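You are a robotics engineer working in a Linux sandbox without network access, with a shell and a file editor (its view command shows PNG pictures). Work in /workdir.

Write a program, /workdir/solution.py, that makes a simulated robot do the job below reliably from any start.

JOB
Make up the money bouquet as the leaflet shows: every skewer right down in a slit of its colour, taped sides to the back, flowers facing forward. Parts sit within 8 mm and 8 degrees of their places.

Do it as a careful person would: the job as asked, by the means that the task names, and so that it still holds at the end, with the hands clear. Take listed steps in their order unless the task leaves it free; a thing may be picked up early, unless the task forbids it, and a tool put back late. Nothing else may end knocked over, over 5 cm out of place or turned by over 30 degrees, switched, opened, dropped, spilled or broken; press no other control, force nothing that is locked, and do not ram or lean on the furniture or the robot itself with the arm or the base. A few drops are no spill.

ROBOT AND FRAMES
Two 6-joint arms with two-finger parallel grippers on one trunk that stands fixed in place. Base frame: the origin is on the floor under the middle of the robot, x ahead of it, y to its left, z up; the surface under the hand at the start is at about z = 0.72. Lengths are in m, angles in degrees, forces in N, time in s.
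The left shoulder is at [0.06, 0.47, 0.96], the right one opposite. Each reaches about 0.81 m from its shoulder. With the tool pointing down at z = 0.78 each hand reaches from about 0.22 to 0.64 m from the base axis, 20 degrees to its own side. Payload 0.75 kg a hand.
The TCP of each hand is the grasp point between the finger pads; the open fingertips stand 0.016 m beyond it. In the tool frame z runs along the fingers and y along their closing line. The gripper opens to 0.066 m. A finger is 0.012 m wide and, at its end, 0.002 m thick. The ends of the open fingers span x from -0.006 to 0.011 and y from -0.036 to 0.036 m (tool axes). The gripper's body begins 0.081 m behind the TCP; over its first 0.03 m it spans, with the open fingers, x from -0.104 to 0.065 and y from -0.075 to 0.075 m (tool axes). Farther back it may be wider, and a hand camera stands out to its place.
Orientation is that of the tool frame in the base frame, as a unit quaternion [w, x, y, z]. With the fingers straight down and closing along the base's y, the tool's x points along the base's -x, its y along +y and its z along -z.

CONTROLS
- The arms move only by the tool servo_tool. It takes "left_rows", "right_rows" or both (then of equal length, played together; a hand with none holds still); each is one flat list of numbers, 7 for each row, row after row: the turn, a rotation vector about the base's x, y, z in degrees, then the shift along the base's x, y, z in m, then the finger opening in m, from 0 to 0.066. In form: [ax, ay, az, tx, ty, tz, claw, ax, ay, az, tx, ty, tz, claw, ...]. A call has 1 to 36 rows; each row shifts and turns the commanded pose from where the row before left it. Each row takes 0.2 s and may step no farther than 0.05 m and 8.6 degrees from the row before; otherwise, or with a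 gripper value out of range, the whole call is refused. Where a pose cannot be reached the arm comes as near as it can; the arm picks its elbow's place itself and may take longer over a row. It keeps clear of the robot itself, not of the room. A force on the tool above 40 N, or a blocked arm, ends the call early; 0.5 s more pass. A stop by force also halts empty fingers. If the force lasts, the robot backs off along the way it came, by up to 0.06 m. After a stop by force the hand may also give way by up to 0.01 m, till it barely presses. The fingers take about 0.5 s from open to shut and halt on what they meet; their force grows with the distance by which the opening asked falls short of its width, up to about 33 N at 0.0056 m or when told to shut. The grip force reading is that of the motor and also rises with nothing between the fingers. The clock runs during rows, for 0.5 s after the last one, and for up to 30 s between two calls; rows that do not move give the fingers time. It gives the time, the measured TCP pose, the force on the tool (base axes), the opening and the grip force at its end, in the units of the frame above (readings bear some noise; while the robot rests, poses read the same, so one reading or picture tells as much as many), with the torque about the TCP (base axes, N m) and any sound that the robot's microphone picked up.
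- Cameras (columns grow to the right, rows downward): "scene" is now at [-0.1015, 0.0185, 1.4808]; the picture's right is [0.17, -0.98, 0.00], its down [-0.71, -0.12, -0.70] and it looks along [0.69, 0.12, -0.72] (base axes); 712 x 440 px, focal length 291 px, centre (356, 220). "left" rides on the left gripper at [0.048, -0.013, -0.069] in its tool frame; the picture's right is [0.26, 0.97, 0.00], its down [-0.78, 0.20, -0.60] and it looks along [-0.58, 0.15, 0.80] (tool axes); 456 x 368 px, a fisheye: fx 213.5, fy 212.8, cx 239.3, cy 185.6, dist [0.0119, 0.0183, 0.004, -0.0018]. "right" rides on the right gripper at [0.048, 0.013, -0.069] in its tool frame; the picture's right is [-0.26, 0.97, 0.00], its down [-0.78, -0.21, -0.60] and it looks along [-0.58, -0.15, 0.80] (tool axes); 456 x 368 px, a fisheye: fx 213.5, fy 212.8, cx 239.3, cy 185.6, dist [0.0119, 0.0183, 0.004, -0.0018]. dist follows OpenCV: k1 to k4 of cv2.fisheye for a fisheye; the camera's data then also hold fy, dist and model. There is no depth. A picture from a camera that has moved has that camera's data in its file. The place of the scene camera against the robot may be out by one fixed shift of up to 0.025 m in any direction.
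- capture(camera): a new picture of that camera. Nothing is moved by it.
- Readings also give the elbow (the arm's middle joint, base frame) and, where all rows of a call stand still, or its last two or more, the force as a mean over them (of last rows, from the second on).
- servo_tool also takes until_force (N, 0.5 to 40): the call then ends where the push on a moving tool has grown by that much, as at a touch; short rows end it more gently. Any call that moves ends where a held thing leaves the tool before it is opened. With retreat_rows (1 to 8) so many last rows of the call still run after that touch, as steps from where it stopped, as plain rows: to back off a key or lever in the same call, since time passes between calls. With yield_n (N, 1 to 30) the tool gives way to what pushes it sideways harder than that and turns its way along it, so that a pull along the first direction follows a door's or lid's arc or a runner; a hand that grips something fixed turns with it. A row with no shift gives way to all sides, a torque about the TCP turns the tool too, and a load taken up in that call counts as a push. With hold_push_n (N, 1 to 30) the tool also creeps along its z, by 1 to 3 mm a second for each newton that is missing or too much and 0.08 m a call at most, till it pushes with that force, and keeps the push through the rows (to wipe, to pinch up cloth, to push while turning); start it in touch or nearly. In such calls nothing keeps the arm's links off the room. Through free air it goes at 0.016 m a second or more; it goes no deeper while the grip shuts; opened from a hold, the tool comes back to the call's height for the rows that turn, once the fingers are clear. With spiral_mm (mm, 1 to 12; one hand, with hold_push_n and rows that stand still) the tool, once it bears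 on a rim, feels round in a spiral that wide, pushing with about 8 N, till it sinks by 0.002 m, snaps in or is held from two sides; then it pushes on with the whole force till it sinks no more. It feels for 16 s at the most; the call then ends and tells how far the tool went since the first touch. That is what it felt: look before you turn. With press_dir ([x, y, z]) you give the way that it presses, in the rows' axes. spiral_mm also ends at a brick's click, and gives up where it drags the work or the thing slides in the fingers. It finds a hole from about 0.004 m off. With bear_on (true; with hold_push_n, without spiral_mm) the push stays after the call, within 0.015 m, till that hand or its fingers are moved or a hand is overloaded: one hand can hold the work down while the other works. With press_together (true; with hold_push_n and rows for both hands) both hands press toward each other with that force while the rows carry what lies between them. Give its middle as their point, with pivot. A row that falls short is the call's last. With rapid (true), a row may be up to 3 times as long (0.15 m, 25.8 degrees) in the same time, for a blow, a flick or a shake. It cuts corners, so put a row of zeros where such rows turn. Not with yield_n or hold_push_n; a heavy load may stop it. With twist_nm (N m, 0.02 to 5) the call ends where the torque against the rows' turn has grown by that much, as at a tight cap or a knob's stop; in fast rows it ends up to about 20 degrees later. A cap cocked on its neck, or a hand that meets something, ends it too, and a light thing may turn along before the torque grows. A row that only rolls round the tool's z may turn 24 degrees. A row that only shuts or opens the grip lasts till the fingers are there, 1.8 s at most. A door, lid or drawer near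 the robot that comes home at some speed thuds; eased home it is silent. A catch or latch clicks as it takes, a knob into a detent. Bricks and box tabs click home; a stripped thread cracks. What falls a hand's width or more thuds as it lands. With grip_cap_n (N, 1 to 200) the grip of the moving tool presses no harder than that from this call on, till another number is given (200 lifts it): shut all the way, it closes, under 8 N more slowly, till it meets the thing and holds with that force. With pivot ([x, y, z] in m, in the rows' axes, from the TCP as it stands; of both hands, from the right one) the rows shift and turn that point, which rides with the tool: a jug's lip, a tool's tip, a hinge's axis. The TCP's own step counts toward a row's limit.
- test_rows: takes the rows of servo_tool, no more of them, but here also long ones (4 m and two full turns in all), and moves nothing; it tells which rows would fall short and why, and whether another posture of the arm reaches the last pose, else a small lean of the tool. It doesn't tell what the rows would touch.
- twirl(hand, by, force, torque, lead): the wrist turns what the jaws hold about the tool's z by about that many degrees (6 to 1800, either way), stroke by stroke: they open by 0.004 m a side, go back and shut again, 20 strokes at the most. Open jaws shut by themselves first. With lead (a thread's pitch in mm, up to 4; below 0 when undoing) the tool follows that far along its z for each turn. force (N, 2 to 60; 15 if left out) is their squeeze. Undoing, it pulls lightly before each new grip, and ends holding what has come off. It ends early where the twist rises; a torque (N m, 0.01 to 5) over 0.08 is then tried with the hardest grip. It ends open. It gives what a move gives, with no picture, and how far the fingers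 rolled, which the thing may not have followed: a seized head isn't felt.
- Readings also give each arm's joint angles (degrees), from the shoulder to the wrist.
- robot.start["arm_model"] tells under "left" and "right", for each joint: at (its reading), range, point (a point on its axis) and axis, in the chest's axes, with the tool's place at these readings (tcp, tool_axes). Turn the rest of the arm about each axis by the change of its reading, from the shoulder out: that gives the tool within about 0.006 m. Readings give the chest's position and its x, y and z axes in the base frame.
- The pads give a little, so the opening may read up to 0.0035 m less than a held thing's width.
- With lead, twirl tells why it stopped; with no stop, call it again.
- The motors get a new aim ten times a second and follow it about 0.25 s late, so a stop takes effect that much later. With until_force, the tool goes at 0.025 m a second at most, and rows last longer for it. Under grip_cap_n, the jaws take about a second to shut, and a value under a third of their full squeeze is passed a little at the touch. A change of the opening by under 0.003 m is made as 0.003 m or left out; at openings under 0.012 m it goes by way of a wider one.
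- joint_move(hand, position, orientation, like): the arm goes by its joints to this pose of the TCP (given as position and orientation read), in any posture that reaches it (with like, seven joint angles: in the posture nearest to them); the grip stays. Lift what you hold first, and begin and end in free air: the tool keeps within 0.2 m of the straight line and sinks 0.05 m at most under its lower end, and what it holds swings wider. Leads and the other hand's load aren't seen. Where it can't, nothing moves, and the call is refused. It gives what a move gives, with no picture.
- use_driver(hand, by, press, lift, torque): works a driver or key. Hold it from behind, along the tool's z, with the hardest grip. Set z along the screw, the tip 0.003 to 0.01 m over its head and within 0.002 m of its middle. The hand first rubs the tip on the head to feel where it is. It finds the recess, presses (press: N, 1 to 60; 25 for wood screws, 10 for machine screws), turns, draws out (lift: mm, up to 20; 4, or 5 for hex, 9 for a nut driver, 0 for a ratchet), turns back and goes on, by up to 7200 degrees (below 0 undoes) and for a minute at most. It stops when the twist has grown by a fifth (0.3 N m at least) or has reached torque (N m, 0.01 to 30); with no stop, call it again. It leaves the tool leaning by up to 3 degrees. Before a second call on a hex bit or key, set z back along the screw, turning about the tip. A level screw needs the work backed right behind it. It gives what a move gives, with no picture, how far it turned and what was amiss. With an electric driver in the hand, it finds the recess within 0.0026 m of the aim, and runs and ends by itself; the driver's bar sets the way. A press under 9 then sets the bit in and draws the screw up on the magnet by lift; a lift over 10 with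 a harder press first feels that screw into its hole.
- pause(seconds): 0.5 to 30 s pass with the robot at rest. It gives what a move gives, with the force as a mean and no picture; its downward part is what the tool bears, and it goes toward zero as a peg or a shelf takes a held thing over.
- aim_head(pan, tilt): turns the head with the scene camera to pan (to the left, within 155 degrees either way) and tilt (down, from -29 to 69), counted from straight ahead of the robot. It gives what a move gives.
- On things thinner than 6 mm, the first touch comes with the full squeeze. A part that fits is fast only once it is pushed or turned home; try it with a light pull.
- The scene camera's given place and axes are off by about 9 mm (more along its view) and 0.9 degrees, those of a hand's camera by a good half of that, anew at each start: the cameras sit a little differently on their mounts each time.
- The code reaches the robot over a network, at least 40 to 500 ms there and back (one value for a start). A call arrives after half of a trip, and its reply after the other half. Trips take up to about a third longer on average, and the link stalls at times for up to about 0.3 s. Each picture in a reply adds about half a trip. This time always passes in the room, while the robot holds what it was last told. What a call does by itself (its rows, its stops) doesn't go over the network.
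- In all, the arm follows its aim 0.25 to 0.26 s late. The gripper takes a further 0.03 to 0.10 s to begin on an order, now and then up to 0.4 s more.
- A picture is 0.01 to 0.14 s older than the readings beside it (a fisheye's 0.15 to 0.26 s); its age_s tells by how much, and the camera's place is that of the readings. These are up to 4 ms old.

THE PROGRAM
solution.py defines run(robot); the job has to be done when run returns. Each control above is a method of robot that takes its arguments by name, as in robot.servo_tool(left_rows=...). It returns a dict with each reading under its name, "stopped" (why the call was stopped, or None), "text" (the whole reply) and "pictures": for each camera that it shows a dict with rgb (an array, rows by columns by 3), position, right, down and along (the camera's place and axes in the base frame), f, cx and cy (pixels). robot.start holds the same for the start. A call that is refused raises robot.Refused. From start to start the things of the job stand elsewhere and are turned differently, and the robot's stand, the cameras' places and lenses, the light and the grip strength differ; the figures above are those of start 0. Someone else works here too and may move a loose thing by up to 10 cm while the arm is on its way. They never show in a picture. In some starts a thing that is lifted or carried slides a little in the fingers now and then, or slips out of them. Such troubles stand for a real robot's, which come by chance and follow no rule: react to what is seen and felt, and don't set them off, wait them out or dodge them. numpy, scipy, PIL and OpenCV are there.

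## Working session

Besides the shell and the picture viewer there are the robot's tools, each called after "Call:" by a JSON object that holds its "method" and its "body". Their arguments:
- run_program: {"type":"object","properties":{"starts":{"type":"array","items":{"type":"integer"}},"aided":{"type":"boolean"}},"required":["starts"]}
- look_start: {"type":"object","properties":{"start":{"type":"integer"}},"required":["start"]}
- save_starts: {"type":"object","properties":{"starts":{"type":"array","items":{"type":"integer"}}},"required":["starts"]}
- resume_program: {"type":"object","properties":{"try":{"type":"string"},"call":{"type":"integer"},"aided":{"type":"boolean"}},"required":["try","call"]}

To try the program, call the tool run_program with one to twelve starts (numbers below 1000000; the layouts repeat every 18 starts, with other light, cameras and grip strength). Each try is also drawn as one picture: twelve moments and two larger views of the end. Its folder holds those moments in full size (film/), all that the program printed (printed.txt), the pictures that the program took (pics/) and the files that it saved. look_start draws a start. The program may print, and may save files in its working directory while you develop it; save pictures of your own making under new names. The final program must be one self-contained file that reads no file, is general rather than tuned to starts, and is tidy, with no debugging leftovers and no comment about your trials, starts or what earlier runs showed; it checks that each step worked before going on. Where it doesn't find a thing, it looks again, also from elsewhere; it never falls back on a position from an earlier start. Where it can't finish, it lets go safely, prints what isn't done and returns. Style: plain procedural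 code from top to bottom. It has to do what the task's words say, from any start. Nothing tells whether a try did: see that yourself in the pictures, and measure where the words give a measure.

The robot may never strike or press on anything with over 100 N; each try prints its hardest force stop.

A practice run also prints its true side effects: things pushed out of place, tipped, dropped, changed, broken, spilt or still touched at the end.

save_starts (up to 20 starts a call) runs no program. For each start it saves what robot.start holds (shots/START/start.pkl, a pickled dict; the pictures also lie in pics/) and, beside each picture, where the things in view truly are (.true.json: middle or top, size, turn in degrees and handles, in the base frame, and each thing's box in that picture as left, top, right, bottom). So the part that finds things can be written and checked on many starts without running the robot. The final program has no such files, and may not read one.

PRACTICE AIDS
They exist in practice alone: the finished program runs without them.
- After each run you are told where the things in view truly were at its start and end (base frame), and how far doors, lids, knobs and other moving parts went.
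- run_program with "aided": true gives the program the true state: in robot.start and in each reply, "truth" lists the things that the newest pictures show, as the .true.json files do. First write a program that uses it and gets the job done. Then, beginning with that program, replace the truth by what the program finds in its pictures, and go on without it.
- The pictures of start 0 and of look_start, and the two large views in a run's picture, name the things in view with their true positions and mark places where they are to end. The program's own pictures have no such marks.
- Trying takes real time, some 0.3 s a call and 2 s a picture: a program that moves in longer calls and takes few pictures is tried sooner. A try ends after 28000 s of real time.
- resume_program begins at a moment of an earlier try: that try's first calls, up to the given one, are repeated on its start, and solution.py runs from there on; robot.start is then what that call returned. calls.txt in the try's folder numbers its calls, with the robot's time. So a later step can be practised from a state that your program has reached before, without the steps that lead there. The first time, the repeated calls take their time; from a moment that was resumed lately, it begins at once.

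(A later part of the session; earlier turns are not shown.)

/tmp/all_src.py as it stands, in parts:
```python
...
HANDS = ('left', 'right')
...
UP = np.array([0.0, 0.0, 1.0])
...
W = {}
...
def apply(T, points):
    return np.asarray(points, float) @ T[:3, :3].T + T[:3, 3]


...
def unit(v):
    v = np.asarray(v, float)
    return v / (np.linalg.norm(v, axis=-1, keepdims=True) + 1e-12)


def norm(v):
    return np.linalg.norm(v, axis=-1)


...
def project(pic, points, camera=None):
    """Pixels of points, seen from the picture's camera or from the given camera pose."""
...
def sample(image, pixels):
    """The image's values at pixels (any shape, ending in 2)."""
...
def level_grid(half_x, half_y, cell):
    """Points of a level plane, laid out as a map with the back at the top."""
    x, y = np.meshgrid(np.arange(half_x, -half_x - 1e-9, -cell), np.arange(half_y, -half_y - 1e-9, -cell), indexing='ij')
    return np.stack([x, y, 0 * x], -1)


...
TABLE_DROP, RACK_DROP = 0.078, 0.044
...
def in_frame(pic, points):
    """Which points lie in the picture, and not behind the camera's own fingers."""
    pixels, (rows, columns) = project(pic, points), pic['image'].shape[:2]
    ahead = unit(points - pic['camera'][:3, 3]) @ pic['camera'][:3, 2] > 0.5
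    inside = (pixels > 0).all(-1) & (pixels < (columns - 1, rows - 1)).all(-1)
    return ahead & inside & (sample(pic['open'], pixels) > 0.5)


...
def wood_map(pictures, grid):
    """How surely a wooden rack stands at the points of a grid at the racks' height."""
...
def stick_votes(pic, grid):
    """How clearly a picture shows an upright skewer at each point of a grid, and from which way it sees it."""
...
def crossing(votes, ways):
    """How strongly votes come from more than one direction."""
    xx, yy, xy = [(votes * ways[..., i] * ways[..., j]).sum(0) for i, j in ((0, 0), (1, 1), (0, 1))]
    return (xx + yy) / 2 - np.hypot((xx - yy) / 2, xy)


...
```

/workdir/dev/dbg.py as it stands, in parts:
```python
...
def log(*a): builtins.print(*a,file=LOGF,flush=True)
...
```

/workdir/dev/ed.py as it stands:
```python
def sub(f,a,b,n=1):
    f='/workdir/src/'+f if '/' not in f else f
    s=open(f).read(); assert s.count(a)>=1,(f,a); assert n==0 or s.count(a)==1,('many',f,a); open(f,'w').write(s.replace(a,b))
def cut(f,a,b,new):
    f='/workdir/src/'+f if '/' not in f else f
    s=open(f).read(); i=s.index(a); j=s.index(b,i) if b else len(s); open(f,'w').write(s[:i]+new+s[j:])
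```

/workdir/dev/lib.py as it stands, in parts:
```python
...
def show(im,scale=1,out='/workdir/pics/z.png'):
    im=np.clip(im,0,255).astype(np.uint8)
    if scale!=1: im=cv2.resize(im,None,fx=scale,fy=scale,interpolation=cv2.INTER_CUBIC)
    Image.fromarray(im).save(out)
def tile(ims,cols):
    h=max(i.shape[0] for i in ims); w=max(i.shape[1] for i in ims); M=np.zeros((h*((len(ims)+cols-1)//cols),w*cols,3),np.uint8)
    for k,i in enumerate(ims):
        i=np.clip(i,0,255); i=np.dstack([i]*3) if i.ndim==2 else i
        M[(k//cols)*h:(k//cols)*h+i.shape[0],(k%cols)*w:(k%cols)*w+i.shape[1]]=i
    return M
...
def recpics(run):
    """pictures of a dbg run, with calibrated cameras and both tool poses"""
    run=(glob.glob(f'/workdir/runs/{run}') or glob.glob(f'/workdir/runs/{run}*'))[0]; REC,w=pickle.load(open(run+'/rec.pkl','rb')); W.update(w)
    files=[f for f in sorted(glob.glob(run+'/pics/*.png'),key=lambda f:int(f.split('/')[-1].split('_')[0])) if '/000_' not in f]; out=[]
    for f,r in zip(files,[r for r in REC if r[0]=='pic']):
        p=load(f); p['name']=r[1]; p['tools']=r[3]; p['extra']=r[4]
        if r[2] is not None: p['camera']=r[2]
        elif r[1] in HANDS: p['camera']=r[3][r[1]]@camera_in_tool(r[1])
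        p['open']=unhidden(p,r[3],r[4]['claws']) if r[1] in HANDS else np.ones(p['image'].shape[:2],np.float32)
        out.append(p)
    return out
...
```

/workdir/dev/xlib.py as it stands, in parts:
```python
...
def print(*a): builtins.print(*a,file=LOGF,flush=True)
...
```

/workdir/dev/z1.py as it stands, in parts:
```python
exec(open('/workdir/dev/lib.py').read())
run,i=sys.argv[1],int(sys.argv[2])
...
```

Call:
{"method": "run_program", "body": {"starts": [31,34,42,43,44,45,46,47,48,49,50,51], "aided": true}}

```text
start 31: the program ran to its end; ended at 571 s after 226 calls; force stops 0; side effects: none; picture: runs/037_start31/film.png
truly, at the start (base frame, m): banknote on a skewer middle [0.292, 0.255, 0.849], turned -90.0 degrees; banknote on a skewer middle [0.352, 0.3, 0.849], turned -90.0 degrees; banknote on a skewer middle [0.412, 0.255, 0.849], turned -90.0 degrees; banknote on a skewer middle [0.472, 0.3, 0.849], turned -90.0 degrees; banknote on a skewer middle [0.532, 0.255, 0.849], turned -90.0 degrees; yellow wafers on a skewer middle [0.527, -0.205, 0.82], turned -90.0 degrees; green crackers on a skewer middle [0.488, -0.28, 0.809], turned -90.0 degrees; purple sweet on a skewer middle [0.447, -0.205, 0.818], turned -90.0 degrees; blue greeting on a skewer middle [0.415, -0.28, 0.792], turned -90.0 degrees; black owl on a skewer middle [0.374, -0.205, 0.798], turned -90.0 degrees; red silk daisy middle [0.293, -0.092, 0.728], turned -179.0 degrees; orange silk daisy middle [0.365, -0.302, 0.751], turned 116.0 degrees; wrapped foot with marked slits middle [0.485, 0.02, 0.868], turned -90.0 degrees; pink thank-you topper middle [0.376, 0.456, 0.78], turned -90.0 degrees; bouquet leaflet middle [0.736, 0.02, 1.069], turned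 -90.0 degrees; purple sweet carton middle [0.27, 0.46, 0.755], turned -90.0 degrees
truly, at the end (base frame, m): banknote on a skewer middle [0.292, 0.255, 0.849], turned -90.0 degrees; banknote on a skewer middle [0.352, 0.3, 0.849], turned -90.0 degrees; banknote on a skewer middle [0.412, 0.255, 0.849], turned -90.0 degrees; banknote on a skewer middle [0.472, 0.3, 0.849], turned -90.0 degrees; banknote on a skewer middle [0.532, 0.255, 0.849], turned -90.0 degrees; yellow wafers on a skewer middle [0.527, -0.205, 0.82], turned -90.0 degrees; green crackers on a skewer middle [0.488, -0.28, 0.809], turned -90.0 degrees; purple sweet on a skewer middle [0.447, -0.205, 0.818], turned -90.0 degrees; blue greeting on a skewer middle [0.415, -0.28, 0.792], turned -90.0 degrees; black owl on a skewer middle [0.374, -0.205, 0.798], turned -90.0 degrees; red silk daisy middle [0.293, -0.092, 0.728], turned -179.0 degrees; orange silk daisy middle [0.365, -0.302, 0.751], turned 116.0 degrees; pink thank-you topper middle [0.376, 0.456, 0.78], turned -90.0 degrees; purple sweet carton middle [0.27, 0.46, 0.755], turned -90.0 degrees; purple sweet carton middle [0.27, 0.53, 0.755], turned -90.0 degrees

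start 34: the program ran to its end; ended at 562 s after 219 calls; force stops 0; side effects: none; picture: runs/037_start34/film.png
truly, at the start (base frame, m): banknote on a skewer middle [0.342, 0.255, 0.849], turned -90.0 degrees; banknote on a skewer middle [0.402, 0.3, 0.849], turned -90.0 degrees; banknote on a skewer middle [0.462, 0.255, 0.849], turned -90.0 degrees; banknote on a skewer middle [0.522, 0.3, 0.849], turned -90.0 degrees; banknote on a skewer middle [0.582, 0.255, 0.849], turned -90.0 degrees; yellow wafers on a skewer middle [0.577, -0.205, 0.82], turned -90.0 degrees; green crackers on a skewer middle [0.538, -0.28, 0.809], turned -90.0 degrees; purple sweet on a skewer middle [0.497, -0.205, 0.818], turned -90.0 degrees; blue greeting on a skewer middle [0.464, -0.28, 0.792], turned -90.0 degrees; black owl on a skewer middle [0.424, -0.205, 0.798], turned -90.0 degrees; red silk daisy middle [0.639, -0.331, 0.728], turned 161.0 degrees; orange silk daisy middle [0.299, -0.156, 0.728], turned 88.0 degrees; wrapped foot with marked slits middle [0.535, 0.02, 0.868], turned -90.0 degrees; pink thank-you topper middle [0.426, 0.456, 0.78], turned -90.0 degrees
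truly, at the end (base frame, m): banknote on a skewer middle [0.342, 0.255, 0.849], turned -90.0 degrees; banknote on a skewer middle [0.402, 0.3, 0.849], turned -90.0 degrees; banknote on a skewer middle [0.462, 0.255, 0.849], turned -90.0 degrees; banknote on a skewer middle [0.522, 0.3, 0.849], turned -90.0 degrees; banknote on a skewer middle [0.582, 0.255, 0.849], turned -90.0 degrees; yellow wafers on a skewer middle [0.577, -0.205, 0.82], turned -90.0 degrees; green crackers on a skewer middle [0.538, -0.28, 0.809], turned -90.0 degrees; purple sweet on a skewer middle [0.497, -0.205, 0.818], turned -90.0 degrees; blue greeting on a skewer middle [0.464, -0.28, 0.792], turned -90.0 degrees; black owl on a skewer middle [0.424, -0.205, 0.798], turned -90.0 degrees; red silk daisy middle [0.639, -0.331, 0.728], turned 161.0 degrees; orange silk daisy middle [0.299, -0.156, 0.728], turned 88.0 degrees; pink thank-you topper middle [0.426, 0.456, 0.78], turned -90.0 degrees; purple sweet carton middle [0.32, 0.46, 0.755], turned -90.0 degrees; purple sweet carton middle [0.32, 0.53, 0.755], turned -90.0 degrees; purple sweet carton middle [0.32, 0.6, 0.755], turned -90.0 degrees

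start 42: the program ran to its end; ended at 577 s after 226 calls; force stops 0; side effects: none; picture: runs/037_start42/film.png
truly, at the start (base frame, m): banknote on a skewer middle [0.342, 0.155, 0.849], turned -90.0 degrees; banknote on a skewer middle [0.402, 0.2, 0.849], turned -90.0 degrees; banknote on a skewer middle [0.462, 0.155, 0.849], turned -90.0 degrees; banknote on a skewer middle [0.522, 0.2, 0.849], turned -90.0 degrees; banknote on a skewer middle [0.582, 0.155, 0.849], turned -90.0 degrees; yellow wafers on a skewer middle [0.577, -0.305, 0.82], turned -90.0 degrees; green crackers on a skewer middle [0.538, -0.38, 0.809], turned -90.0 degrees; purple sweet on a skewer middle [0.497, -0.305, 0.818], turned -90.0 degrees; blue greeting on a skewer middle [0.464, -0.38, 0.792], turned -90.0 degrees; black owl on a skewer middle [0.424, -0.305, 0.798], turned -90.0 degrees; red silk daisy middle [0.628, -0.363, 0.728], turned 1.0 degrees; orange silk daisy middle [0.336, -0.019, 0.728], turned 38.0 degrees; wrapped foot with marked slits middle [0.535, -0.08, 0.868], turned -90.0 degrees; pink thank-you topper middle [0.426, 0.356, 0.78], turned -90.0 degrees; purple sweet carton middle [0.32, 0.36, 0.755], turned -90.0 degrees; purple sweet carton middle [0.32, 0.43, 0.755], turned -90.0 degrees
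truly, at the end (base frame, m): banknote on a skewer middle [0.342, 0.155, 0.849], turned -90.0 degrees; banknote on a skewer middle [0.402, 0.2, 0.849], turned -90.0 degrees; banknote on a skewer middle [0.462, 0.155, 0.849], turned -90.0 degrees; banknote on a skewer middle [0.522, 0.2, 0.849], turned -90.0 degrees; banknote on a skewer middle [0.582, 0.155, 0.849], turned -90.0 degrees; yellow wafers on a skewer middle [0.577, -0.305, 0.82], turned -90.0 degrees; green crackers on a skewer middle [0.538, -0.38, 0.809], turned -90.0 degrees; purple sweet on a skewer middle [0.497, -0.305, 0.818], turned -90.0 degrees; blue greeting on a skewer middle [0.464, -0.38, 0.792], turned -90.0 degrees; black owl on a skewer middle [0.424, -0.305, 0.798], turned -90.0 degrees; red silk daisy middle [0.628, -0.363, 0.728], turned 1.0 degrees; orange silk daisy middle [0.336, -0.019, 0.728], turned 38.0 degrees; pink thank-you topper middle [0.426, 0.356, 0.78], turned -90.0 degrees; purple sweet carton middle [0.32, 0.43, 0.755], turned -90.0 degrees; purple sweet carton middle [0.32, 0.36, 0.755], turned -90.0 degrees; round lid with gold knob middle [0.425, 0.48, 0.738], turned -90.0 degrees

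start 43: the program ran to its end; ended at 527 s after 211 calls; force stops 0; side effects: none; picture: runs/037_start43/film.png
truly, at the start (base frame, m): banknote on a skewer middle [0.392, 0.205, 0.849], turned -90.0 degrees; banknote on a skewer middle [0.452, 0.25, 0.849], turned -90.0 degrees; banknote on a skewer middle [0.512, 0.205, 0.849], turned -90.0 degrees; banknote on a skewer middle [0.572, 0.25, 0.849], turned -90.0 degrees; banknote on a skewer middle [0.632, 0.205, 0.849], turned -90.0 degrees; yellow wafers on a skewer middle [0.628, -0.255, 0.82], turned -90.0 degrees; green crackers on a skewer middle [0.588, -0.33, 0.809], turned -90.0 degrees; purple sweet on a skewer middle [0.548, -0.255, 0.818], turned -90.0 degrees; blue greeting on a skewer middle [0.514, -0.33, 0.792], turned -90.0 degrees; black owl on a skewer middle [0.474, -0.255, 0.798], turned -90.0 degrees; red silk daisy middle [0.443, 0.011, 0.728], turned -178.0 degrees; orange silk daisy middle [0.695, -0.213, 0.728], turned -29.0 degrees; wrapped foot with marked slits middle [0.585, -0.03, 0.868], turned -90.0 degrees
truly, at the end (base frame, m): banknote on a skewer middle [0.392, 0.205, 0.849], turned -90.0 degrees; banknote on a skewer middle [0.452, 0.25, 0.849], turned -90.0 degrees; banknote on a skewer middle [0.512, 0.205, 0.849], turned -90.0 degrees; banknote on a skewer middle [0.572, 0.25, 0.849], turned -90.0 degrees; banknote on a skewer middle [0.632, 0.205, 0.849], turned -90.0 degrees; yellow wafers on a skewer middle [0.628, -0.255, 0.82], turned -90.0 degrees; green crackers on a skewer middle [0.588, -0.33, 0.809], turned -90.0 degrees; purple sweet on a skewer middle [0.548, -0.255, 0.818], turned -90.0 degrees; blue greeting on a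 skewer middle [0.514, -0.33, 0.792], turned -90.0 degrees; black owl on a skewer middle [0.474, -0.255, 0.798], turned -90.0 degrees; red silk daisy middle [0.443, 0.011, 0.728], turned -178.0 degrees; orange silk daisy middle [0.695, -0.213, 0.728], turned -29.0 degrees; purple sweet carton middle [0.37, 0.48, 0.755], turned -90.0 degrees; pink thank-you topper middle [0.476, 0.406, 0.78], turned -90.0 degrees; purple sweet carton middle [0.37, 0.41, 0.755], turned -90.0 degrees

start 44: the program ran to its end; ended at 571 s after 217 calls; force stops 0; side effects: none; picture: runs/037_start44/film.png
truly, at the start (base frame, m): banknote on a skewer middle [0.292, 0.305, 0.849], turned -90.0 degrees; banknote on a skewer middle [0.352, 0.35, 0.849], turned -90.0 degrees; banknote on a skewer middle [0.412, 0.305, 0.849], turned -90.0 degrees; banknote on a skewer middle [0.472, 0.35, 0.849], turned -90.0 degrees; banknote on a skewer middle [0.532, 0.305, 0.849], turned -90.0 degrees; yellow wafers on a skewer middle [0.527, -0.155, 0.82], turned -90.0 degrees; green crackers on a skewer middle [0.488, -0.23, 0.809], turned -90.0 degrees; purple sweet on a skewer middle [0.447, -0.155, 0.818], turned -90.0 degrees; blue greeting on a skewer middle [0.414, -0.23, 0.792], turned -90.0 degrees; black owl on a skewer middle [0.374, -0.155, 0.798], turned -90.0 degrees; red silk daisy middle [0.298, -0.048, 0.725], turned -130.0 degrees; orange silk daisy middle [0.305, -0.054, 0.728], turned 109.0 degrees; wrapped foot with marked slits middle [0.485, 0.07, 0.868], turned -90.0 degrees; bouquet leaflet middle [0.736, 0.07, 1.069], turned -90.0 degrees
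truly, at the end (base frame, m): banknote on a skewer middle [0.292, 0.305, 0.849], turned -90.0 degrees; banknote on a skewer middle [0.352, 0.35, 0.849], turned -90.0 degrees; banknote on a skewer middle [0.412, 0.305, 0.849], turned -90.0 degrees; banknote on a skewer middle [0.472, 0.35, 0.849], turned -90.0 degrees; banknote on a skewer middle [0.532, 0.305, 0.849], turned -90.0 degrees; yellow wafers on a skewer middle [0.527, -0.155, 0.82], turned -90.0 degrees; green crackers on a skewer middle [0.488, -0.23, 0.809], turned -90.0 degrees; purple sweet on a skewer middle [0.447, -0.155, 0.818], turned -90.0 degrees; blue greeting on a skewer middle [0.414, -0.23, 0.792], turned -90.0 degrees; black owl on a skewer middle [0.374, -0.155, 0.798], turned -90.0 degrees; red silk daisy middle [0.298, -0.048, 0.725], turned -130.0 degrees; orange silk daisy middle [0.305, -0.054, 0.728], turned 109.0 degrees; pink thank-you topper middle [0.376, 0.506, 0.78], turned -90.0 degrees; purple sweet carton middle [0.27, 0.51, 0.755], turned -90.0 degrees; purple sweet carton middle [0.27, 0.58, 0.755], turned -90.0 degrees; purple sweet carton middle [0.27, 0.65, 0.755], turned -90.0 degrees

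start 45: the program ran to its end; ended at 628 s after 211 calls; force stops 0; side effects: none; picture: runs/037_start45/film.png
truly, at the start (base frame, m): banknote on a skewer middle [0.292, 0.305, 0.849], turned -90.0 degrees; banknote on a skewer middle [0.352, 0.35, 0.849], turned -90.0 degrees; banknote on a skewer middle [0.412, 0.305, 0.849], turned -90.0 degrees; banknote on a skewer middle [0.472, 0.35, 0.849], turned -90.0 degrees; banknote on a skewer middle [0.532, 0.305, 0.849], turned -90.0 degrees; yellow wafers on a skewer middle [0.527, -0.155, 0.82], turned -90.0 degrees; green crackers on a skewer middle [0.488, -0.23, 0.809], turned -90.0 degrees; purple sweet on a skewer middle [0.447, -0.155, 0.818], turned -90.0 degrees; blue greeting on a skewer middle [0.414, -0.23, 0.792], turned -90.0 degrees; black owl on a skewer middle [0.374, -0.155, 0.798], turned -90.0 degrees; red silk daisy middle [0.387, -0.243, 0.762], turned 176.0 degrees; orange silk daisy middle [0.292, 0.122, 0.728], turned 168.0 degrees; wrapped foot with marked slits middle [0.485, 0.07, 0.868], turned -90.0 degrees; pink thank-you topper middle [0.376, 0.506, 0.78], turned -90.0 degrees; purple sweet carton middle [0.27, 0.51, 0.755], turned -90.0 degrees; bouquet leaflet middle [0.736, 0.07, 1.069], turned -90.0 degrees
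truly, at the end (base frame, m): banknote on a skewer middle [0.292, 0.305, 0.849], turned -90.0 degrees; banknote on a skewer middle [0.352, 0.35, 0.849], turned -90.0 degrees; banknote on a skewer middle [0.412, 0.305, 0.849], turned -90.0 degrees; banknote on a skewer middle [0.472, 0.35, 0.849], turned -90.0 degrees; banknote on a skewer middle [0.532, 0.305, 0.849], turned -90.0 degrees; yellow wafers on a skewer middle [0.527, -0.155, 0.82], turned -90.0 degrees; green crackers on a skewer middle [0.488, -0.23, 0.809], turned -90.0 degrees; purple sweet on a skewer middle [0.447, -0.155, 0.818], turned -90.0 degrees; blue greeting on a skewer middle [0.414, -0.23, 0.792], turned -90.0 degrees; black owl on a skewer middle [0.374, -0.155, 0.798], turned -90.0 degrees; red silk daisy middle [0.387, -0.243, 0.762], turned 176.0 degrees; orange silk daisy middle [0.292, 0.122, 0.728], turned 168.0 degrees; pink thank-you topper middle [0.376, 0.506, 0.78], turned -90.0 degrees; purple sweet carton middle [0.27, 0.51, 0.755], turned -90.0 degrees; purple sweet carton middle [0.27, 0.58, 0.755], turned -90.0 degrees; round lid with gold knob middle [0.375, 0.63, 0.738], turned -90.0 degrees

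start 46: the program ran to its end; ended at 489 s after 215 calls; force stops 0; side effects: none; picture: runs/037_start46/film.png
truly, at the start (base frame, m): banknote on a skewer middle [0.342, 0.155, 0.849], turned -90.0 degrees; banknote on a skewer middle [0.402, 0.2, 0.849], turned -90.0 degrees; banknote on a skewer middle [0.462, 0.155, 0.849], turned -90.0 degrees; banknote on a skewer middle [0.522, 0.2, 0.849], turned -90.0 degrees; banknote on a skewer middle [0.582, 0.155, 0.849], turned -90.0 degrees; yellow wafers on a skewer middle [0.577, -0.305, 0.82], turned -90.0 degrees; green crackers on a skewer middle [0.538, -0.38, 0.809], turned -90.0 degrees; purple sweet on a skewer middle [0.497, -0.305, 0.818], turned -90.0 degrees; blue greeting on a skewer middle [0.464, -0.38, 0.792], turned -90.0 degrees; black owl on a skewer middle [0.424, -0.305, 0.798], turned -90.0 degrees; red silk daisy middle [0.29, -0.244, 0.728], turned -30.0 degrees; orange silk daisy middle [0.378, 0.027, 0.728], turned -179.0 degrees; wrapped foot with marked slits middle [0.535, -0.08, 0.868], turned -90.0 degrees; pink thank-you topper middle [0.426, 0.356, 0.78], turned -90.0 degrees; purple sweet carton middle [0.32, 0.36, 0.755], turned -90.0 degrees; bouquet leaflet middle [0.786, -0.08, 1.069], turned -90.0 degrees
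truly, at the end (base frame, m): banknote on a skewer middle [0.342, 0.155, 0.849], turned -90.0 degrees; banknote on a skewer middle [0.402, 0.2, 0.849], turned -90.0 degrees; banknote on a skewer middle [0.462, 0.155, 0.849], turned -90.0 degrees; banknote on a skewer middle [0.522, 0.2, 0.849], turned -90.0 degrees; banknote on a skewer middle [0.582, 0.155, 0.849], turned -90.0 degrees; yellow wafers on a skewer middle [0.577, -0.305, 0.82], turned -90.0 degrees; green crackers on a skewer middle [0.538, -0.38, 0.809], turned -90.0 degrees; purple sweet on a skewer middle [0.497, -0.305, 0.818], turned -90.0 degrees; blue greeting on a skewer middle [0.464, -0.38, 0.792], turned -90.0 degrees; black owl on a skewer middle [0.424, -0.305, 0.798], turned -90.0 degrees; red silk daisy middle [0.29, -0.244, 0.728], turned -30.0 degrees; orange silk daisy middle [0.378, 0.027, 0.728], turned -179.0 degrees; pink thank-you topper middle [0.426, 0.356, 0.78], turned -90.0 degrees; purple sweet carton middle [0.32, 0.36, 0.755], turned -90.0 degrees; round lid with gold knob middle [0.425, 0.48, 0.738], turned -90.0 degrees

start 47: the program ran to its end; ended at 566 s after 215 calls; force stops 0; side effects: none; picture: runs/037_start47/film.png
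truly, at the start (base frame, m): banknote on a skewer middle [0.392, 0.155, 0.849], turned -90.0 degrees; banknote on a skewer middle [0.452, 0.2, 0.849], turned -90.0 degrees; banknote on a skewer middle [0.512, 0.155, 0.849], turned -90.0 degrees; banknote on a skewer middle [0.572, 0.2, 0.849], turned -90.0 degrees; banknote on a skewer middle [0.632, 0.155, 0.849], turned -90.0 degrees; yellow wafers on a skewer middle [0.628, -0.305, 0.82], turned -90.0 degrees; green crackers on a skewer middle [0.588, -0.38, 0.809], turned -90.0 degrees; purple sweet on a skewer middle [0.548, -0.305, 0.818], turned -90.0 degrees; blue greeting on a skewer middle [0.514, -0.38, 0.792], turned -90.0 degrees; black owl on a skewer middle [0.474, -0.305, 0.798], turned -90.0 degrees; red silk daisy middle [0.358, -0.244, 0.728], turned -169.0 degrees; orange silk daisy middle [0.39, -0.082, 0.728], turned 145.0 degrees; wrapped foot with marked slits middle [0.586, -0.08, 0.868], turned -90.0 degrees; purple sweet carton middle [0.37, 0.36, 0.755], turned -90.0 degrees; pink thank-you topper middle [0.476, 0.356, 0.78], turned -90.0 degrees
truly, at the end (base frame, m): banknote on a skewer middle [0.392, 0.155, 0.849], turned -90.0 degrees; banknote on a skewer middle [0.452, 0.2, 0.849], turned -90.0 degrees; banknote on a skewer middle [0.512, 0.155, 0.849], turned -90.0 degrees; banknote on a skewer middle [0.572, 0.2, 0.849], turned -90.0 degrees; banknote on a skewer middle [0.632, 0.155, 0.849], turned -90.0 degrees; yellow wafers on a skewer middle [0.628, -0.305, 0.82], turned -90.0 degrees; green crackers on a skewer middle [0.588, -0.38, 0.809], turned -90.0 degrees; purple sweet on a skewer middle [0.548, -0.305, 0.818], turned -90.0 degrees; blue greeting on a skewer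 middle [0.514, -0.38, 0.792], turned -90.0 degrees; black owl on a skewer middle [0.474, -0.305, 0.798], turned -90.0 degrees; red silk daisy middle [0.358, -0.244, 0.728], turned -169.0 degrees; orange silk daisy middle [0.39, -0.082, 0.728], turned 145.0 degrees; purple sweet carton middle [0.37, 0.36, 0.755], turned -90.0 degrees; pink thank-you topper middle [0.476, 0.356, 0.78], turned -90.0 degrees; round lid with gold knob middle [0.475, 0.48, 0.738], turned -90.0 degrees

start 48: the program ran to its end; ended at 550 s after 217 calls; force stops 0; side effects: none; picture: runs/037_start48/film.png
truly, at the start (base frame, m): banknote on a skewer middle [0.292, 0.255, 0.849], turned -90.0 degrees; banknote on a skewer middle [0.352, 0.3, 0.849], turned -90.0 degrees; banknote on a skewer middle [0.412, 0.255, 0.849], turned -90.0 degrees; banknote on a skewer middle [0.472, 0.3, 0.849], turned -90.0 degrees; banknote on a skewer middle [0.532, 0.255, 0.849], turned -90.0 degrees; yellow wafers on a skewer middle [0.527, -0.205, 0.82], turned -90.0 degrees; green crackers on a skewer middle [0.488, -0.28, 0.809], turned -90.0 degrees; purple sweet on a skewer middle [0.447, -0.205, 0.818], turned -90.0 degrees; blue greeting on a skewer middle [0.414, -0.28, 0.792], turned -90.0 degrees; black owl on a skewer middle [0.374, -0.205, 0.798], turned -90.0 degrees; red silk daisy middle [0.293, 0.009, 0.728], turned -118.0 degrees; orange silk daisy middle [0.298, -0.066, 0.728], turned -99.0 degrees; wrapped foot with marked slits middle [0.485, 0.02, 0.868], turned -90.0 degrees; bouquet leaflet middle [0.743, 0.019, 1.069], turned -90.0 degrees
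truly, at the end (base frame, m): banknote on a skewer middle [0.292, 0.255, 0.849], turned -90.0 degrees; banknote on a skewer middle [0.352, 0.3, 0.849], turned -90.0 degrees; banknote on a skewer middle [0.412, 0.255, 0.849], turned -90.0 degrees; banknote on a skewer middle [0.472, 0.3, 0.849], turned -90.0 degrees; banknote on a skewer middle [0.532, 0.255, 0.849], turned -90.0 degrees; yellow wafers on a skewer middle [0.527, -0.205, 0.82], turned -90.0 degrees; green crackers on a skewer middle [0.488, -0.28, 0.809], turned -90.0 degrees; purple sweet on a skewer middle [0.447, -0.205, 0.818], turned -90.0 degrees; blue greeting on a skewer middle [0.414, -0.28, 0.792], turned -90.0 degrees; black owl on a skewer middle [0.374, -0.205, 0.798], turned -90.0 degrees; red silk daisy middle [0.293, 0.009, 0.728], turned -118.0 degrees; orange silk daisy middle [0.298, -0.066, 0.728], turned -99.0 degrees; pink thank-you topper middle [0.376, 0.456, 0.78], turned -90.0 degrees; purple sweet carton middle [0.27, 0.46, 0.755], turned -90.0 degrees

start 49: the program ran to its end; ended at 622 s after 236 calls; force stops 0; side effects: none; picture: runs/037_start49/film.png
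truly, at the start (base frame, m): banknote on a skewer middle [0.292, 0.255, 0.849], turned -90.0 degrees; banknote on a skewer middle [0.352, 0.3, 0.849], turned -90.0 degrees; banknote on a skewer middle [0.412, 0.255, 0.849], turned -90.0 degrees; banknote on a skewer middle [0.472, 0.3, 0.849], turned -90.0 degrees; banknote on a skewer middle [0.532, 0.255, 0.849], turned -90.0 degrees; yellow wafers on a skewer middle [0.527, -0.205, 0.82], turned -90.0 degrees; green crackers on a skewer middle [0.488, -0.28, 0.809], turned -90.0 degrees; purple sweet on a skewer middle [0.447, -0.205, 0.818], turned -90.0 degrees; blue greeting on a skewer middle [0.415, -0.28, 0.792], turned -90.0 degrees; black owl on a skewer middle [0.374, -0.205, 0.798], turned -90.0 degrees; red silk daisy middle [0.293, -0.092, 0.728], turned -179.0 degrees; orange silk daisy middle [0.365, -0.302, 0.751], turned 116.0 degrees; wrapped foot with marked slits middle [0.485, 0.02, 0.868], turned -90.0 degrees; pink thank-you topper middle [0.376, 0.456, 0.78], turned -90.0 degrees; bouquet leaflet middle [0.736, 0.02, 1.069], turned -90.0 degrees; purple sweet carton middle [0.27, 0.46, 0.755], turned -90.0 degrees
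truly, at the end (base frame, m): banknote on a skewer middle [0.292, 0.255, 0.849], turned -90.0 degrees; banknote on a skewer middle [0.352, 0.3, 0.849], turned -90.0 degrees; banknote on a skewer middle [0.412, 0.255, 0.849], turned -90.0 degrees; banknote on a skewer middle [0.472, 0.3, 0.849], turned -90.0 degrees; banknote on a skewer middle [0.532, 0.255, 0.849], turned -90.0 degrees; yellow wafers on a skewer middle [0.527, -0.205, 0.82], turned -90.0 degrees; green crackers on a skewer middle [0.488, -0.28, 0.809], turned -90.0 degrees; purple sweet on a skewer middle [0.447, -0.205, 0.818], turned -90.0 degrees; blue greeting on a skewer middle [0.415, -0.28, 0.792], turned -90.0 degrees; black owl on a skewer middle [0.374, -0.205, 0.798], turned -90.0 degrees; red silk daisy middle [0.293, -0.092, 0.728], turned -179.0 degrees; orange silk daisy middle [0.365, -0.302, 0.751], turned 116.0 degrees; pink thank-you topper middle [0.376, 0.456, 0.78], turned -90.0 degrees; purple sweet carton middle [0.27, 0.46, 0.755], turned -90.0 degrees; round lid with gold knob middle [0.375, 0.58, 0.738], turned -90.0 degrees

start 50: the program ran to its end; ended at 594 s after 207 calls; force stops 0; side effects: none; picture: runs/037_start50/film.png
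truly, at the start (base frame, m): banknote on a skewer middle [0.292, 0.105, 0.849], turned -90.0 degrees; banknote on a skewer middle [0.352, 0.15, 0.849], turned -90.0 degrees; banknote on a skewer middle [0.412, 0.105, 0.849], turned -90.0 degrees; banknote on a skewer middle [0.472, 0.15, 0.849], turned -90.0 degrees; banknote on a skewer middle [0.532, 0.105, 0.849], turned -90.0 degrees; yellow wafers on a skewer middle [0.527, -0.355, 0.82], turned -90.0 degrees; green crackers on a skewer middle [0.488, -0.43, 0.809], turned -90.0 degrees; purple sweet on a skewer middle [0.447, -0.355, 0.818], turned -90.0 degrees; blue greeting on a skewer middle [0.414, -0.43, 0.792], turned -90.0 degrees; black owl on a skewer middle [0.374, -0.355, 0.798], turned -90.0 degrees; red silk daisy middle [0.313, -0.285, 0.728], turned -118.0 degrees; orange silk daisy middle [0.262, -0.183, 0.728], turned 55.0 degrees; wrapped foot with marked slits middle [0.485, -0.13, 0.868], turned -90.0 degrees; pink thank-you topper middle [0.376, 0.306, 0.78], turned -90.0 degrees; purple sweet carton middle [0.27, 0.31, 0.755], turned -90.0 degrees; bouquet leaflet middle [0.736, -0.133, 1.069], turned -92.0 degrees
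truly, at the end (base frame, m): banknote on a skewer middle [0.292, 0.105, 0.849], turned -90.0 degrees; banknote on a skewer middle [0.352, 0.15, 0.849], turned -90.0 degrees; banknote on a skewer middle [0.412, 0.105, 0.849], turned -90.0 degrees; banknote on a skewer middle [0.472, 0.15, 0.849], turned -90.0 degrees; banknote on a skewer middle [0.532, 0.105, 0.849], turned -90.0 degrees; yellow wafers on a skewer middle [0.527, -0.355, 0.82], turned -90.0 degrees; green crackers on a skewer middle [0.488, -0.43, 0.809], turned -90.0 degrees; purple sweet on a skewer middle [0.447, -0.355, 0.818], turned -90.0 degrees; blue greeting on a skewer middle [0.414, -0.43, 0.792], turned -90.0 degrees; black owl on a skewer middle [0.374, -0.355, 0.798], turned -90.0 degrees; red silk daisy middle [0.313, -0.285, 0.728], turned -118.0 degrees; orange silk daisy middle [0.262, -0.183, 0.728], turned 55.0 degrees; pink thank-you topper middle [0.376, 0.306, 0.78], turned -90.0 degrees; purple sweet carton middle [0.27, 0.38, 0.755], turned -90.0 degrees; purple sweet carton middle [0.27, 0.31, 0.755], turned -90.0 degrees; round lid with gold knob middle [0.375, 0.43, 0.738], turned -90.0 degrees

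start 51: the program ran to its end; ended at 609 s after 213 calls; force stops 0; side effects: none; picture: runs/037_start51/film.png
truly, at the start (base frame, m): banknote on a skewer middle [0.292, 0.155, 0.849], turned -90.0 degrees; banknote on a skewer middle [0.352, 0.2, 0.849], turned -90.0 degrees; banknote on a skewer middle [0.412, 0.155, 0.849], turned -90.0 degrees; banknote on a skewer middle [0.472, 0.2, 0.849], turned -90.0 degrees; banknote on a skewer middle [0.532, 0.155, 0.849], turned -90.0 degrees; yellow wafers on a skewer middle [0.527, -0.305, 0.82], turned -90.0 degrees; green crackers on a skewer middle [0.488, -0.38, 0.809], turned -90.0 degrees; purple sweet on a skewer middle [0.447, -0.305, 0.818], turned -90.0 degrees; blue greeting on a skewer middle [0.414, -0.38, 0.792], turned -90.0 degrees; black owl on a skewer middle [0.374, -0.305, 0.798], turned -90.0 degrees; red silk daisy middle [0.282, -0.197, 0.728], turned 164.0 degrees; orange silk daisy middle [0.309, 0.056, 0.728], turned -71.0 degrees; wrapped foot with marked slits middle [0.485, -0.08, 0.868], turned -90.0 degrees; pink thank-you topper middle [0.376, 0.356, 0.78], turned -90.0 degrees; bouquet leaflet middle [0.736, -0.08, 1.069], turned -90.0 degrees
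truly, at the end (base frame, m): banknote on a skewer middle [0.292, 0.155, 0.849], turned -90.0 degrees; banknote on a skewer middle [0.352, 0.2, 0.849], turned -90.0 degrees; banknote on a skewer middle [0.412, 0.155, 0.849], turned -90.0 degrees; banknote on a skewer middle [0.472, 0.2, 0.849], turned -90.0 degrees; banknote on a skewer middle [0.532, 0.155, 0.849], turned -90.0 degrees; yellow wafers on a skewer middle [0.527, -0.305, 0.82], turned -90.0 degrees; green crackers on a skewer middle [0.488, -0.38, 0.809], turned -90.0 degrees; purple sweet on a skewer middle [0.447, -0.305, 0.818], turned -90.0 degrees; blue greeting on a skewer middle [0.414, -0.38, 0.792], turned -90.0 degrees; black owl on a skewer middle [0.374, -0.305, 0.798], turned -90.0 degrees; red silk daisy middle [0.282, -0.197, 0.728], turned 164.0 degrees; orange silk daisy middle [0.309, 0.056, 0.728], turned -71.0 degrees; pink thank-you topper middle [0.376, 0.356, 0.78], turned -90.0 degrees; purple sweet carton middle [0.27, 0.36, 0.755], turned -90.0 degrees; round lid with gold knob middle [0.375, 0.48, 0.738], turned -90.0 degrees
```

```bash
cd /workdir && cat > dev/keep.sh <<'EOF'
#!/bin/bash
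cd /workdir; for r in runs/$1*; do n=$(basename $r); mkdir -p keep/$n; cp -n $r/pics/*.png $r/pics/*.json keep/$n/ 2>/dev/null; done; du -sh keep
EOF
bash dev/keep.sh 037; python3 - <<'EOF'
import sys; sys.path.insert(0,'dev')
from ed import *
sub('dev/lib.py',"sorted(glob.glob(run+'/pics/*.png'),","sorted(glob.glob(run.replace('/runs/','/keep/')+'/*.png') or glob.glob(run+'/pics/*.png'),")
EOF
grep -h "^cal\|^round" runs/037_start31/log.txt
cat > dev/s1.py <<'EOF'
exec(open('/workdir/dev/lib.py').read())
run=sys.argv[1]; P=recpics(run); a,b=int(sys.argv[2]),int(sys.argv[3])
show(tile([p['rgb'] for p in P[a:b]],4),1)
print({h:np.median(W['whites'][h],0) if W['whites'][h] else None for h in HANDS})
EOF
OPENBLAS_NUM_THREADS=1 python3 dev/s1.py 037_start31 22 32
```

```text
167M	keep
cal 20 [1, 2, 3, 4, 5, 6, 7, 8, 9, 10, 11, 12, 14, 15, 16, 17, 18, 19, 20, 21]
round [22, 23, 24, 25, 26, 27, 28, 29, 30, 31]
round [32, 33, 34, 35, 36, 37, 38, 39, 40, 41]
round [42, 43, 44, 45, 46, 47, 48, 49, 50, 51]
{'left': array([1.01, 1.01, 0.98], dtype=float32), 'right': array([1.04, 1.  , 0.96], dtype=float32)}
```

View /workdir/pics/z.png

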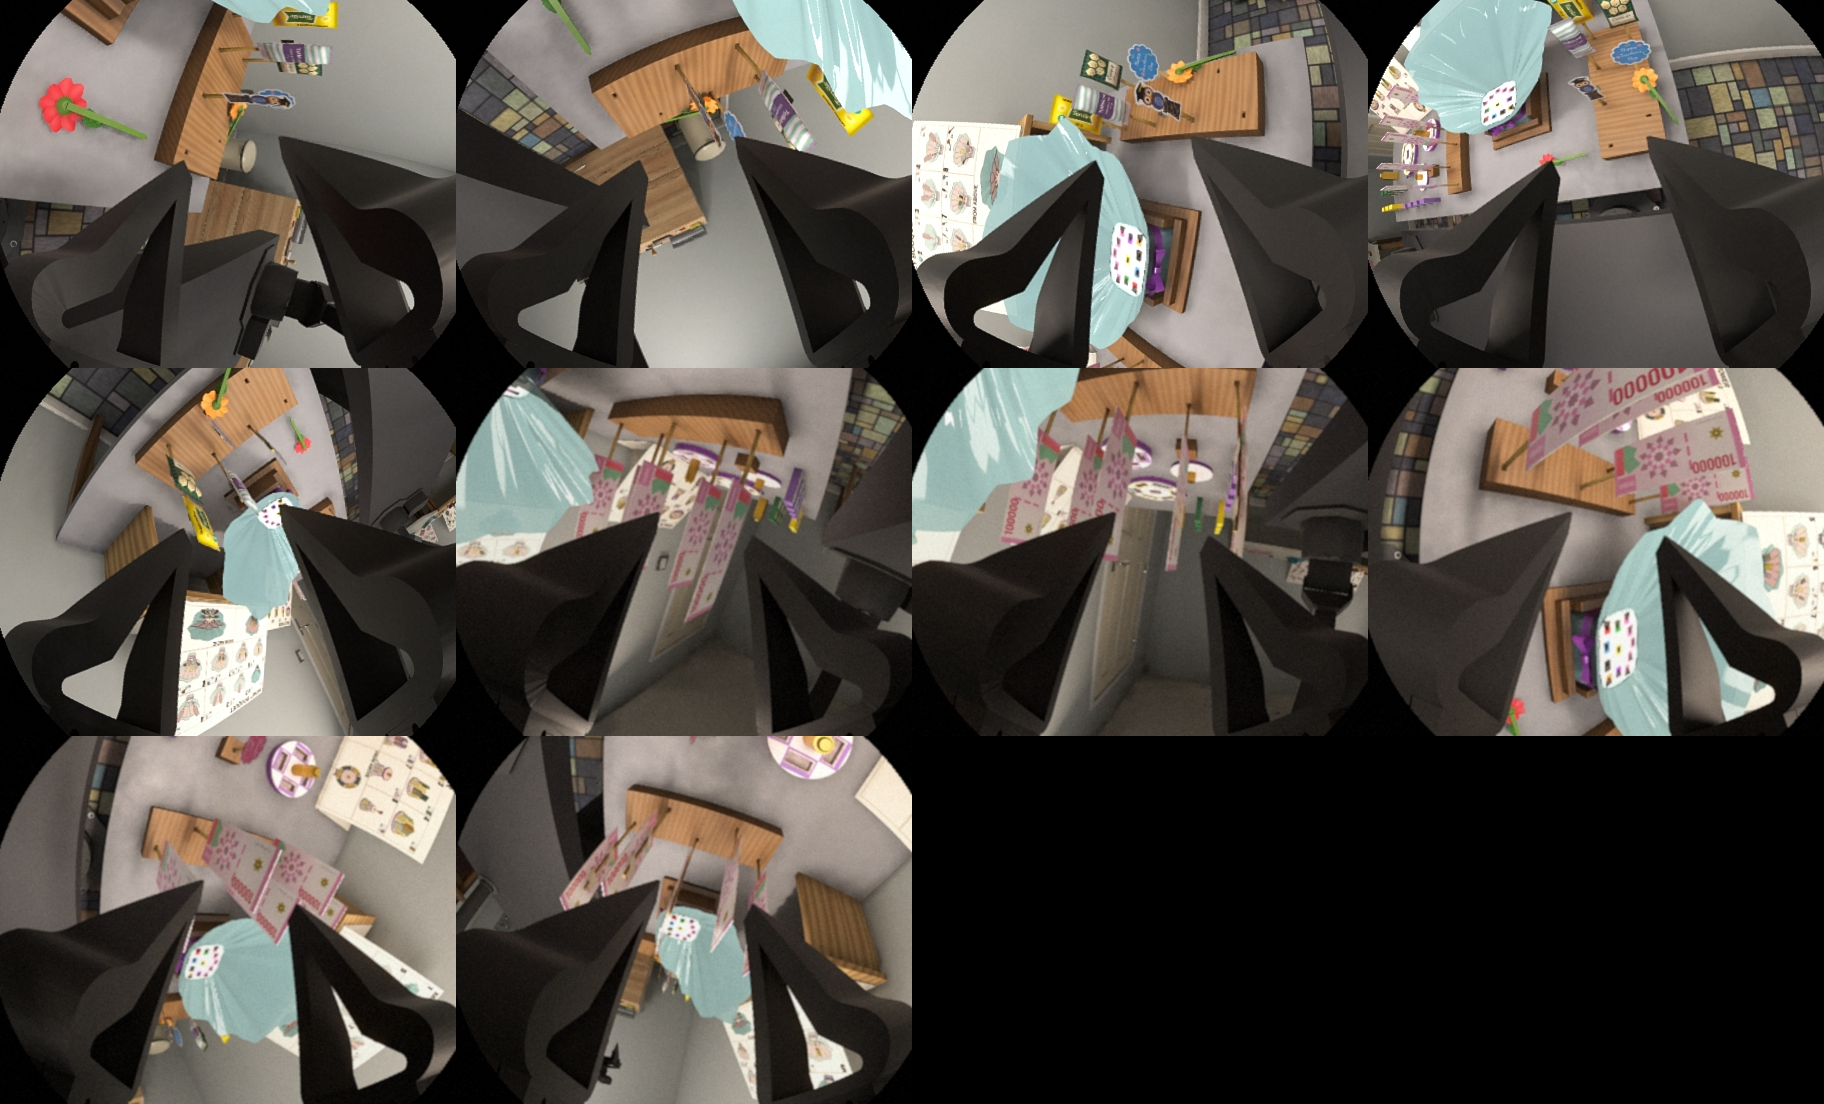

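```bash
cd /workdir && cat > dev/slib.py <<'EOF'
exec(open('/workdir/dev/lib.py').read())
TRUE=[('note',-144,235),('note',-84,280),('note',-24,235),('note',36,280),('note',96,235),('wafers',96.5,-225),('crackers',57.5,-300),('sweet',16.5,-225),('greeting',-22,-300),('owl',-62,-225)]
def sets(run):
    P=recpics(run); L=[l for l in open('/workdir/runs/%s/log.txt'%run) if l.startswith(('cal','round'))]; I=[eval(l[l.index('['):]) for l in L]
    W['parts']=[]; return [[P[i] for i in idx] for idx in I],P
RUNS=[os.path.basename(r) for r in sorted(glob.glob('/workdir/runs/037*')+glob.glob('/workdir/runs/038*'))]
EOF
cat > dev/s2.py <<'EOF'
exec(open('/workdir/dev/slib.py').read())
def line_votes(pic,grid):
    eye=pic['camera'][:3,3]; way=grid-eye; far=norm(way); across=unit(np.cross(UP,way))*np.maximum(0.0055,3*far/pic['f'])[...,None]
    blue=cv2.GaussianBlur(np.log(pic['image'][...,2]+15)-0.5*np.log(pic['image'][...,0]+15),(0,0),0.8)
    line=grid+UP*np.linspace(0.005,0.029,7)[:,None,None,None]
    mid,a,b=[sample(blue,project(pic,line+k*across)) for k in (0,1,-1)]
    v=np.clip((np.minimum(a,b)-mid)/0.15,0,1).mean(0)
    w=in_frame(pic,line[3])*norm(way[...,:2])/far*(0.3/far)**2
    return v,w
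ims=[]
for run in sys.argv[1:]:
    S,P=sets(run); pics=S[0]+S[1]
    grid=apply(W['plate'],level_grid(0.26,0.36,0.002)+(0,0,-RACK_DROP))
    wood=wood_map(pics,grid)
    votes,ways=map(np.array,zip(*[stick_votes(p,grid) for p in pics])); old=crossing(votes,ways)
    v,w=map(np.array,zip(*[line_votes(p,grid) for p in pics])); new=(v**2*w).sum(0)/(w.sum(0)+0.5)
    ims+=[wood*255,old*200,new*500,crossing(v**2*w,ways)*200]
show(tile(ims,4),1.2)
EOF
OPENBLAS_NUM_THREADS=1 python3 dev/s2.py 037_start31 037_start34 037_start42
```

```text
(no output)
```

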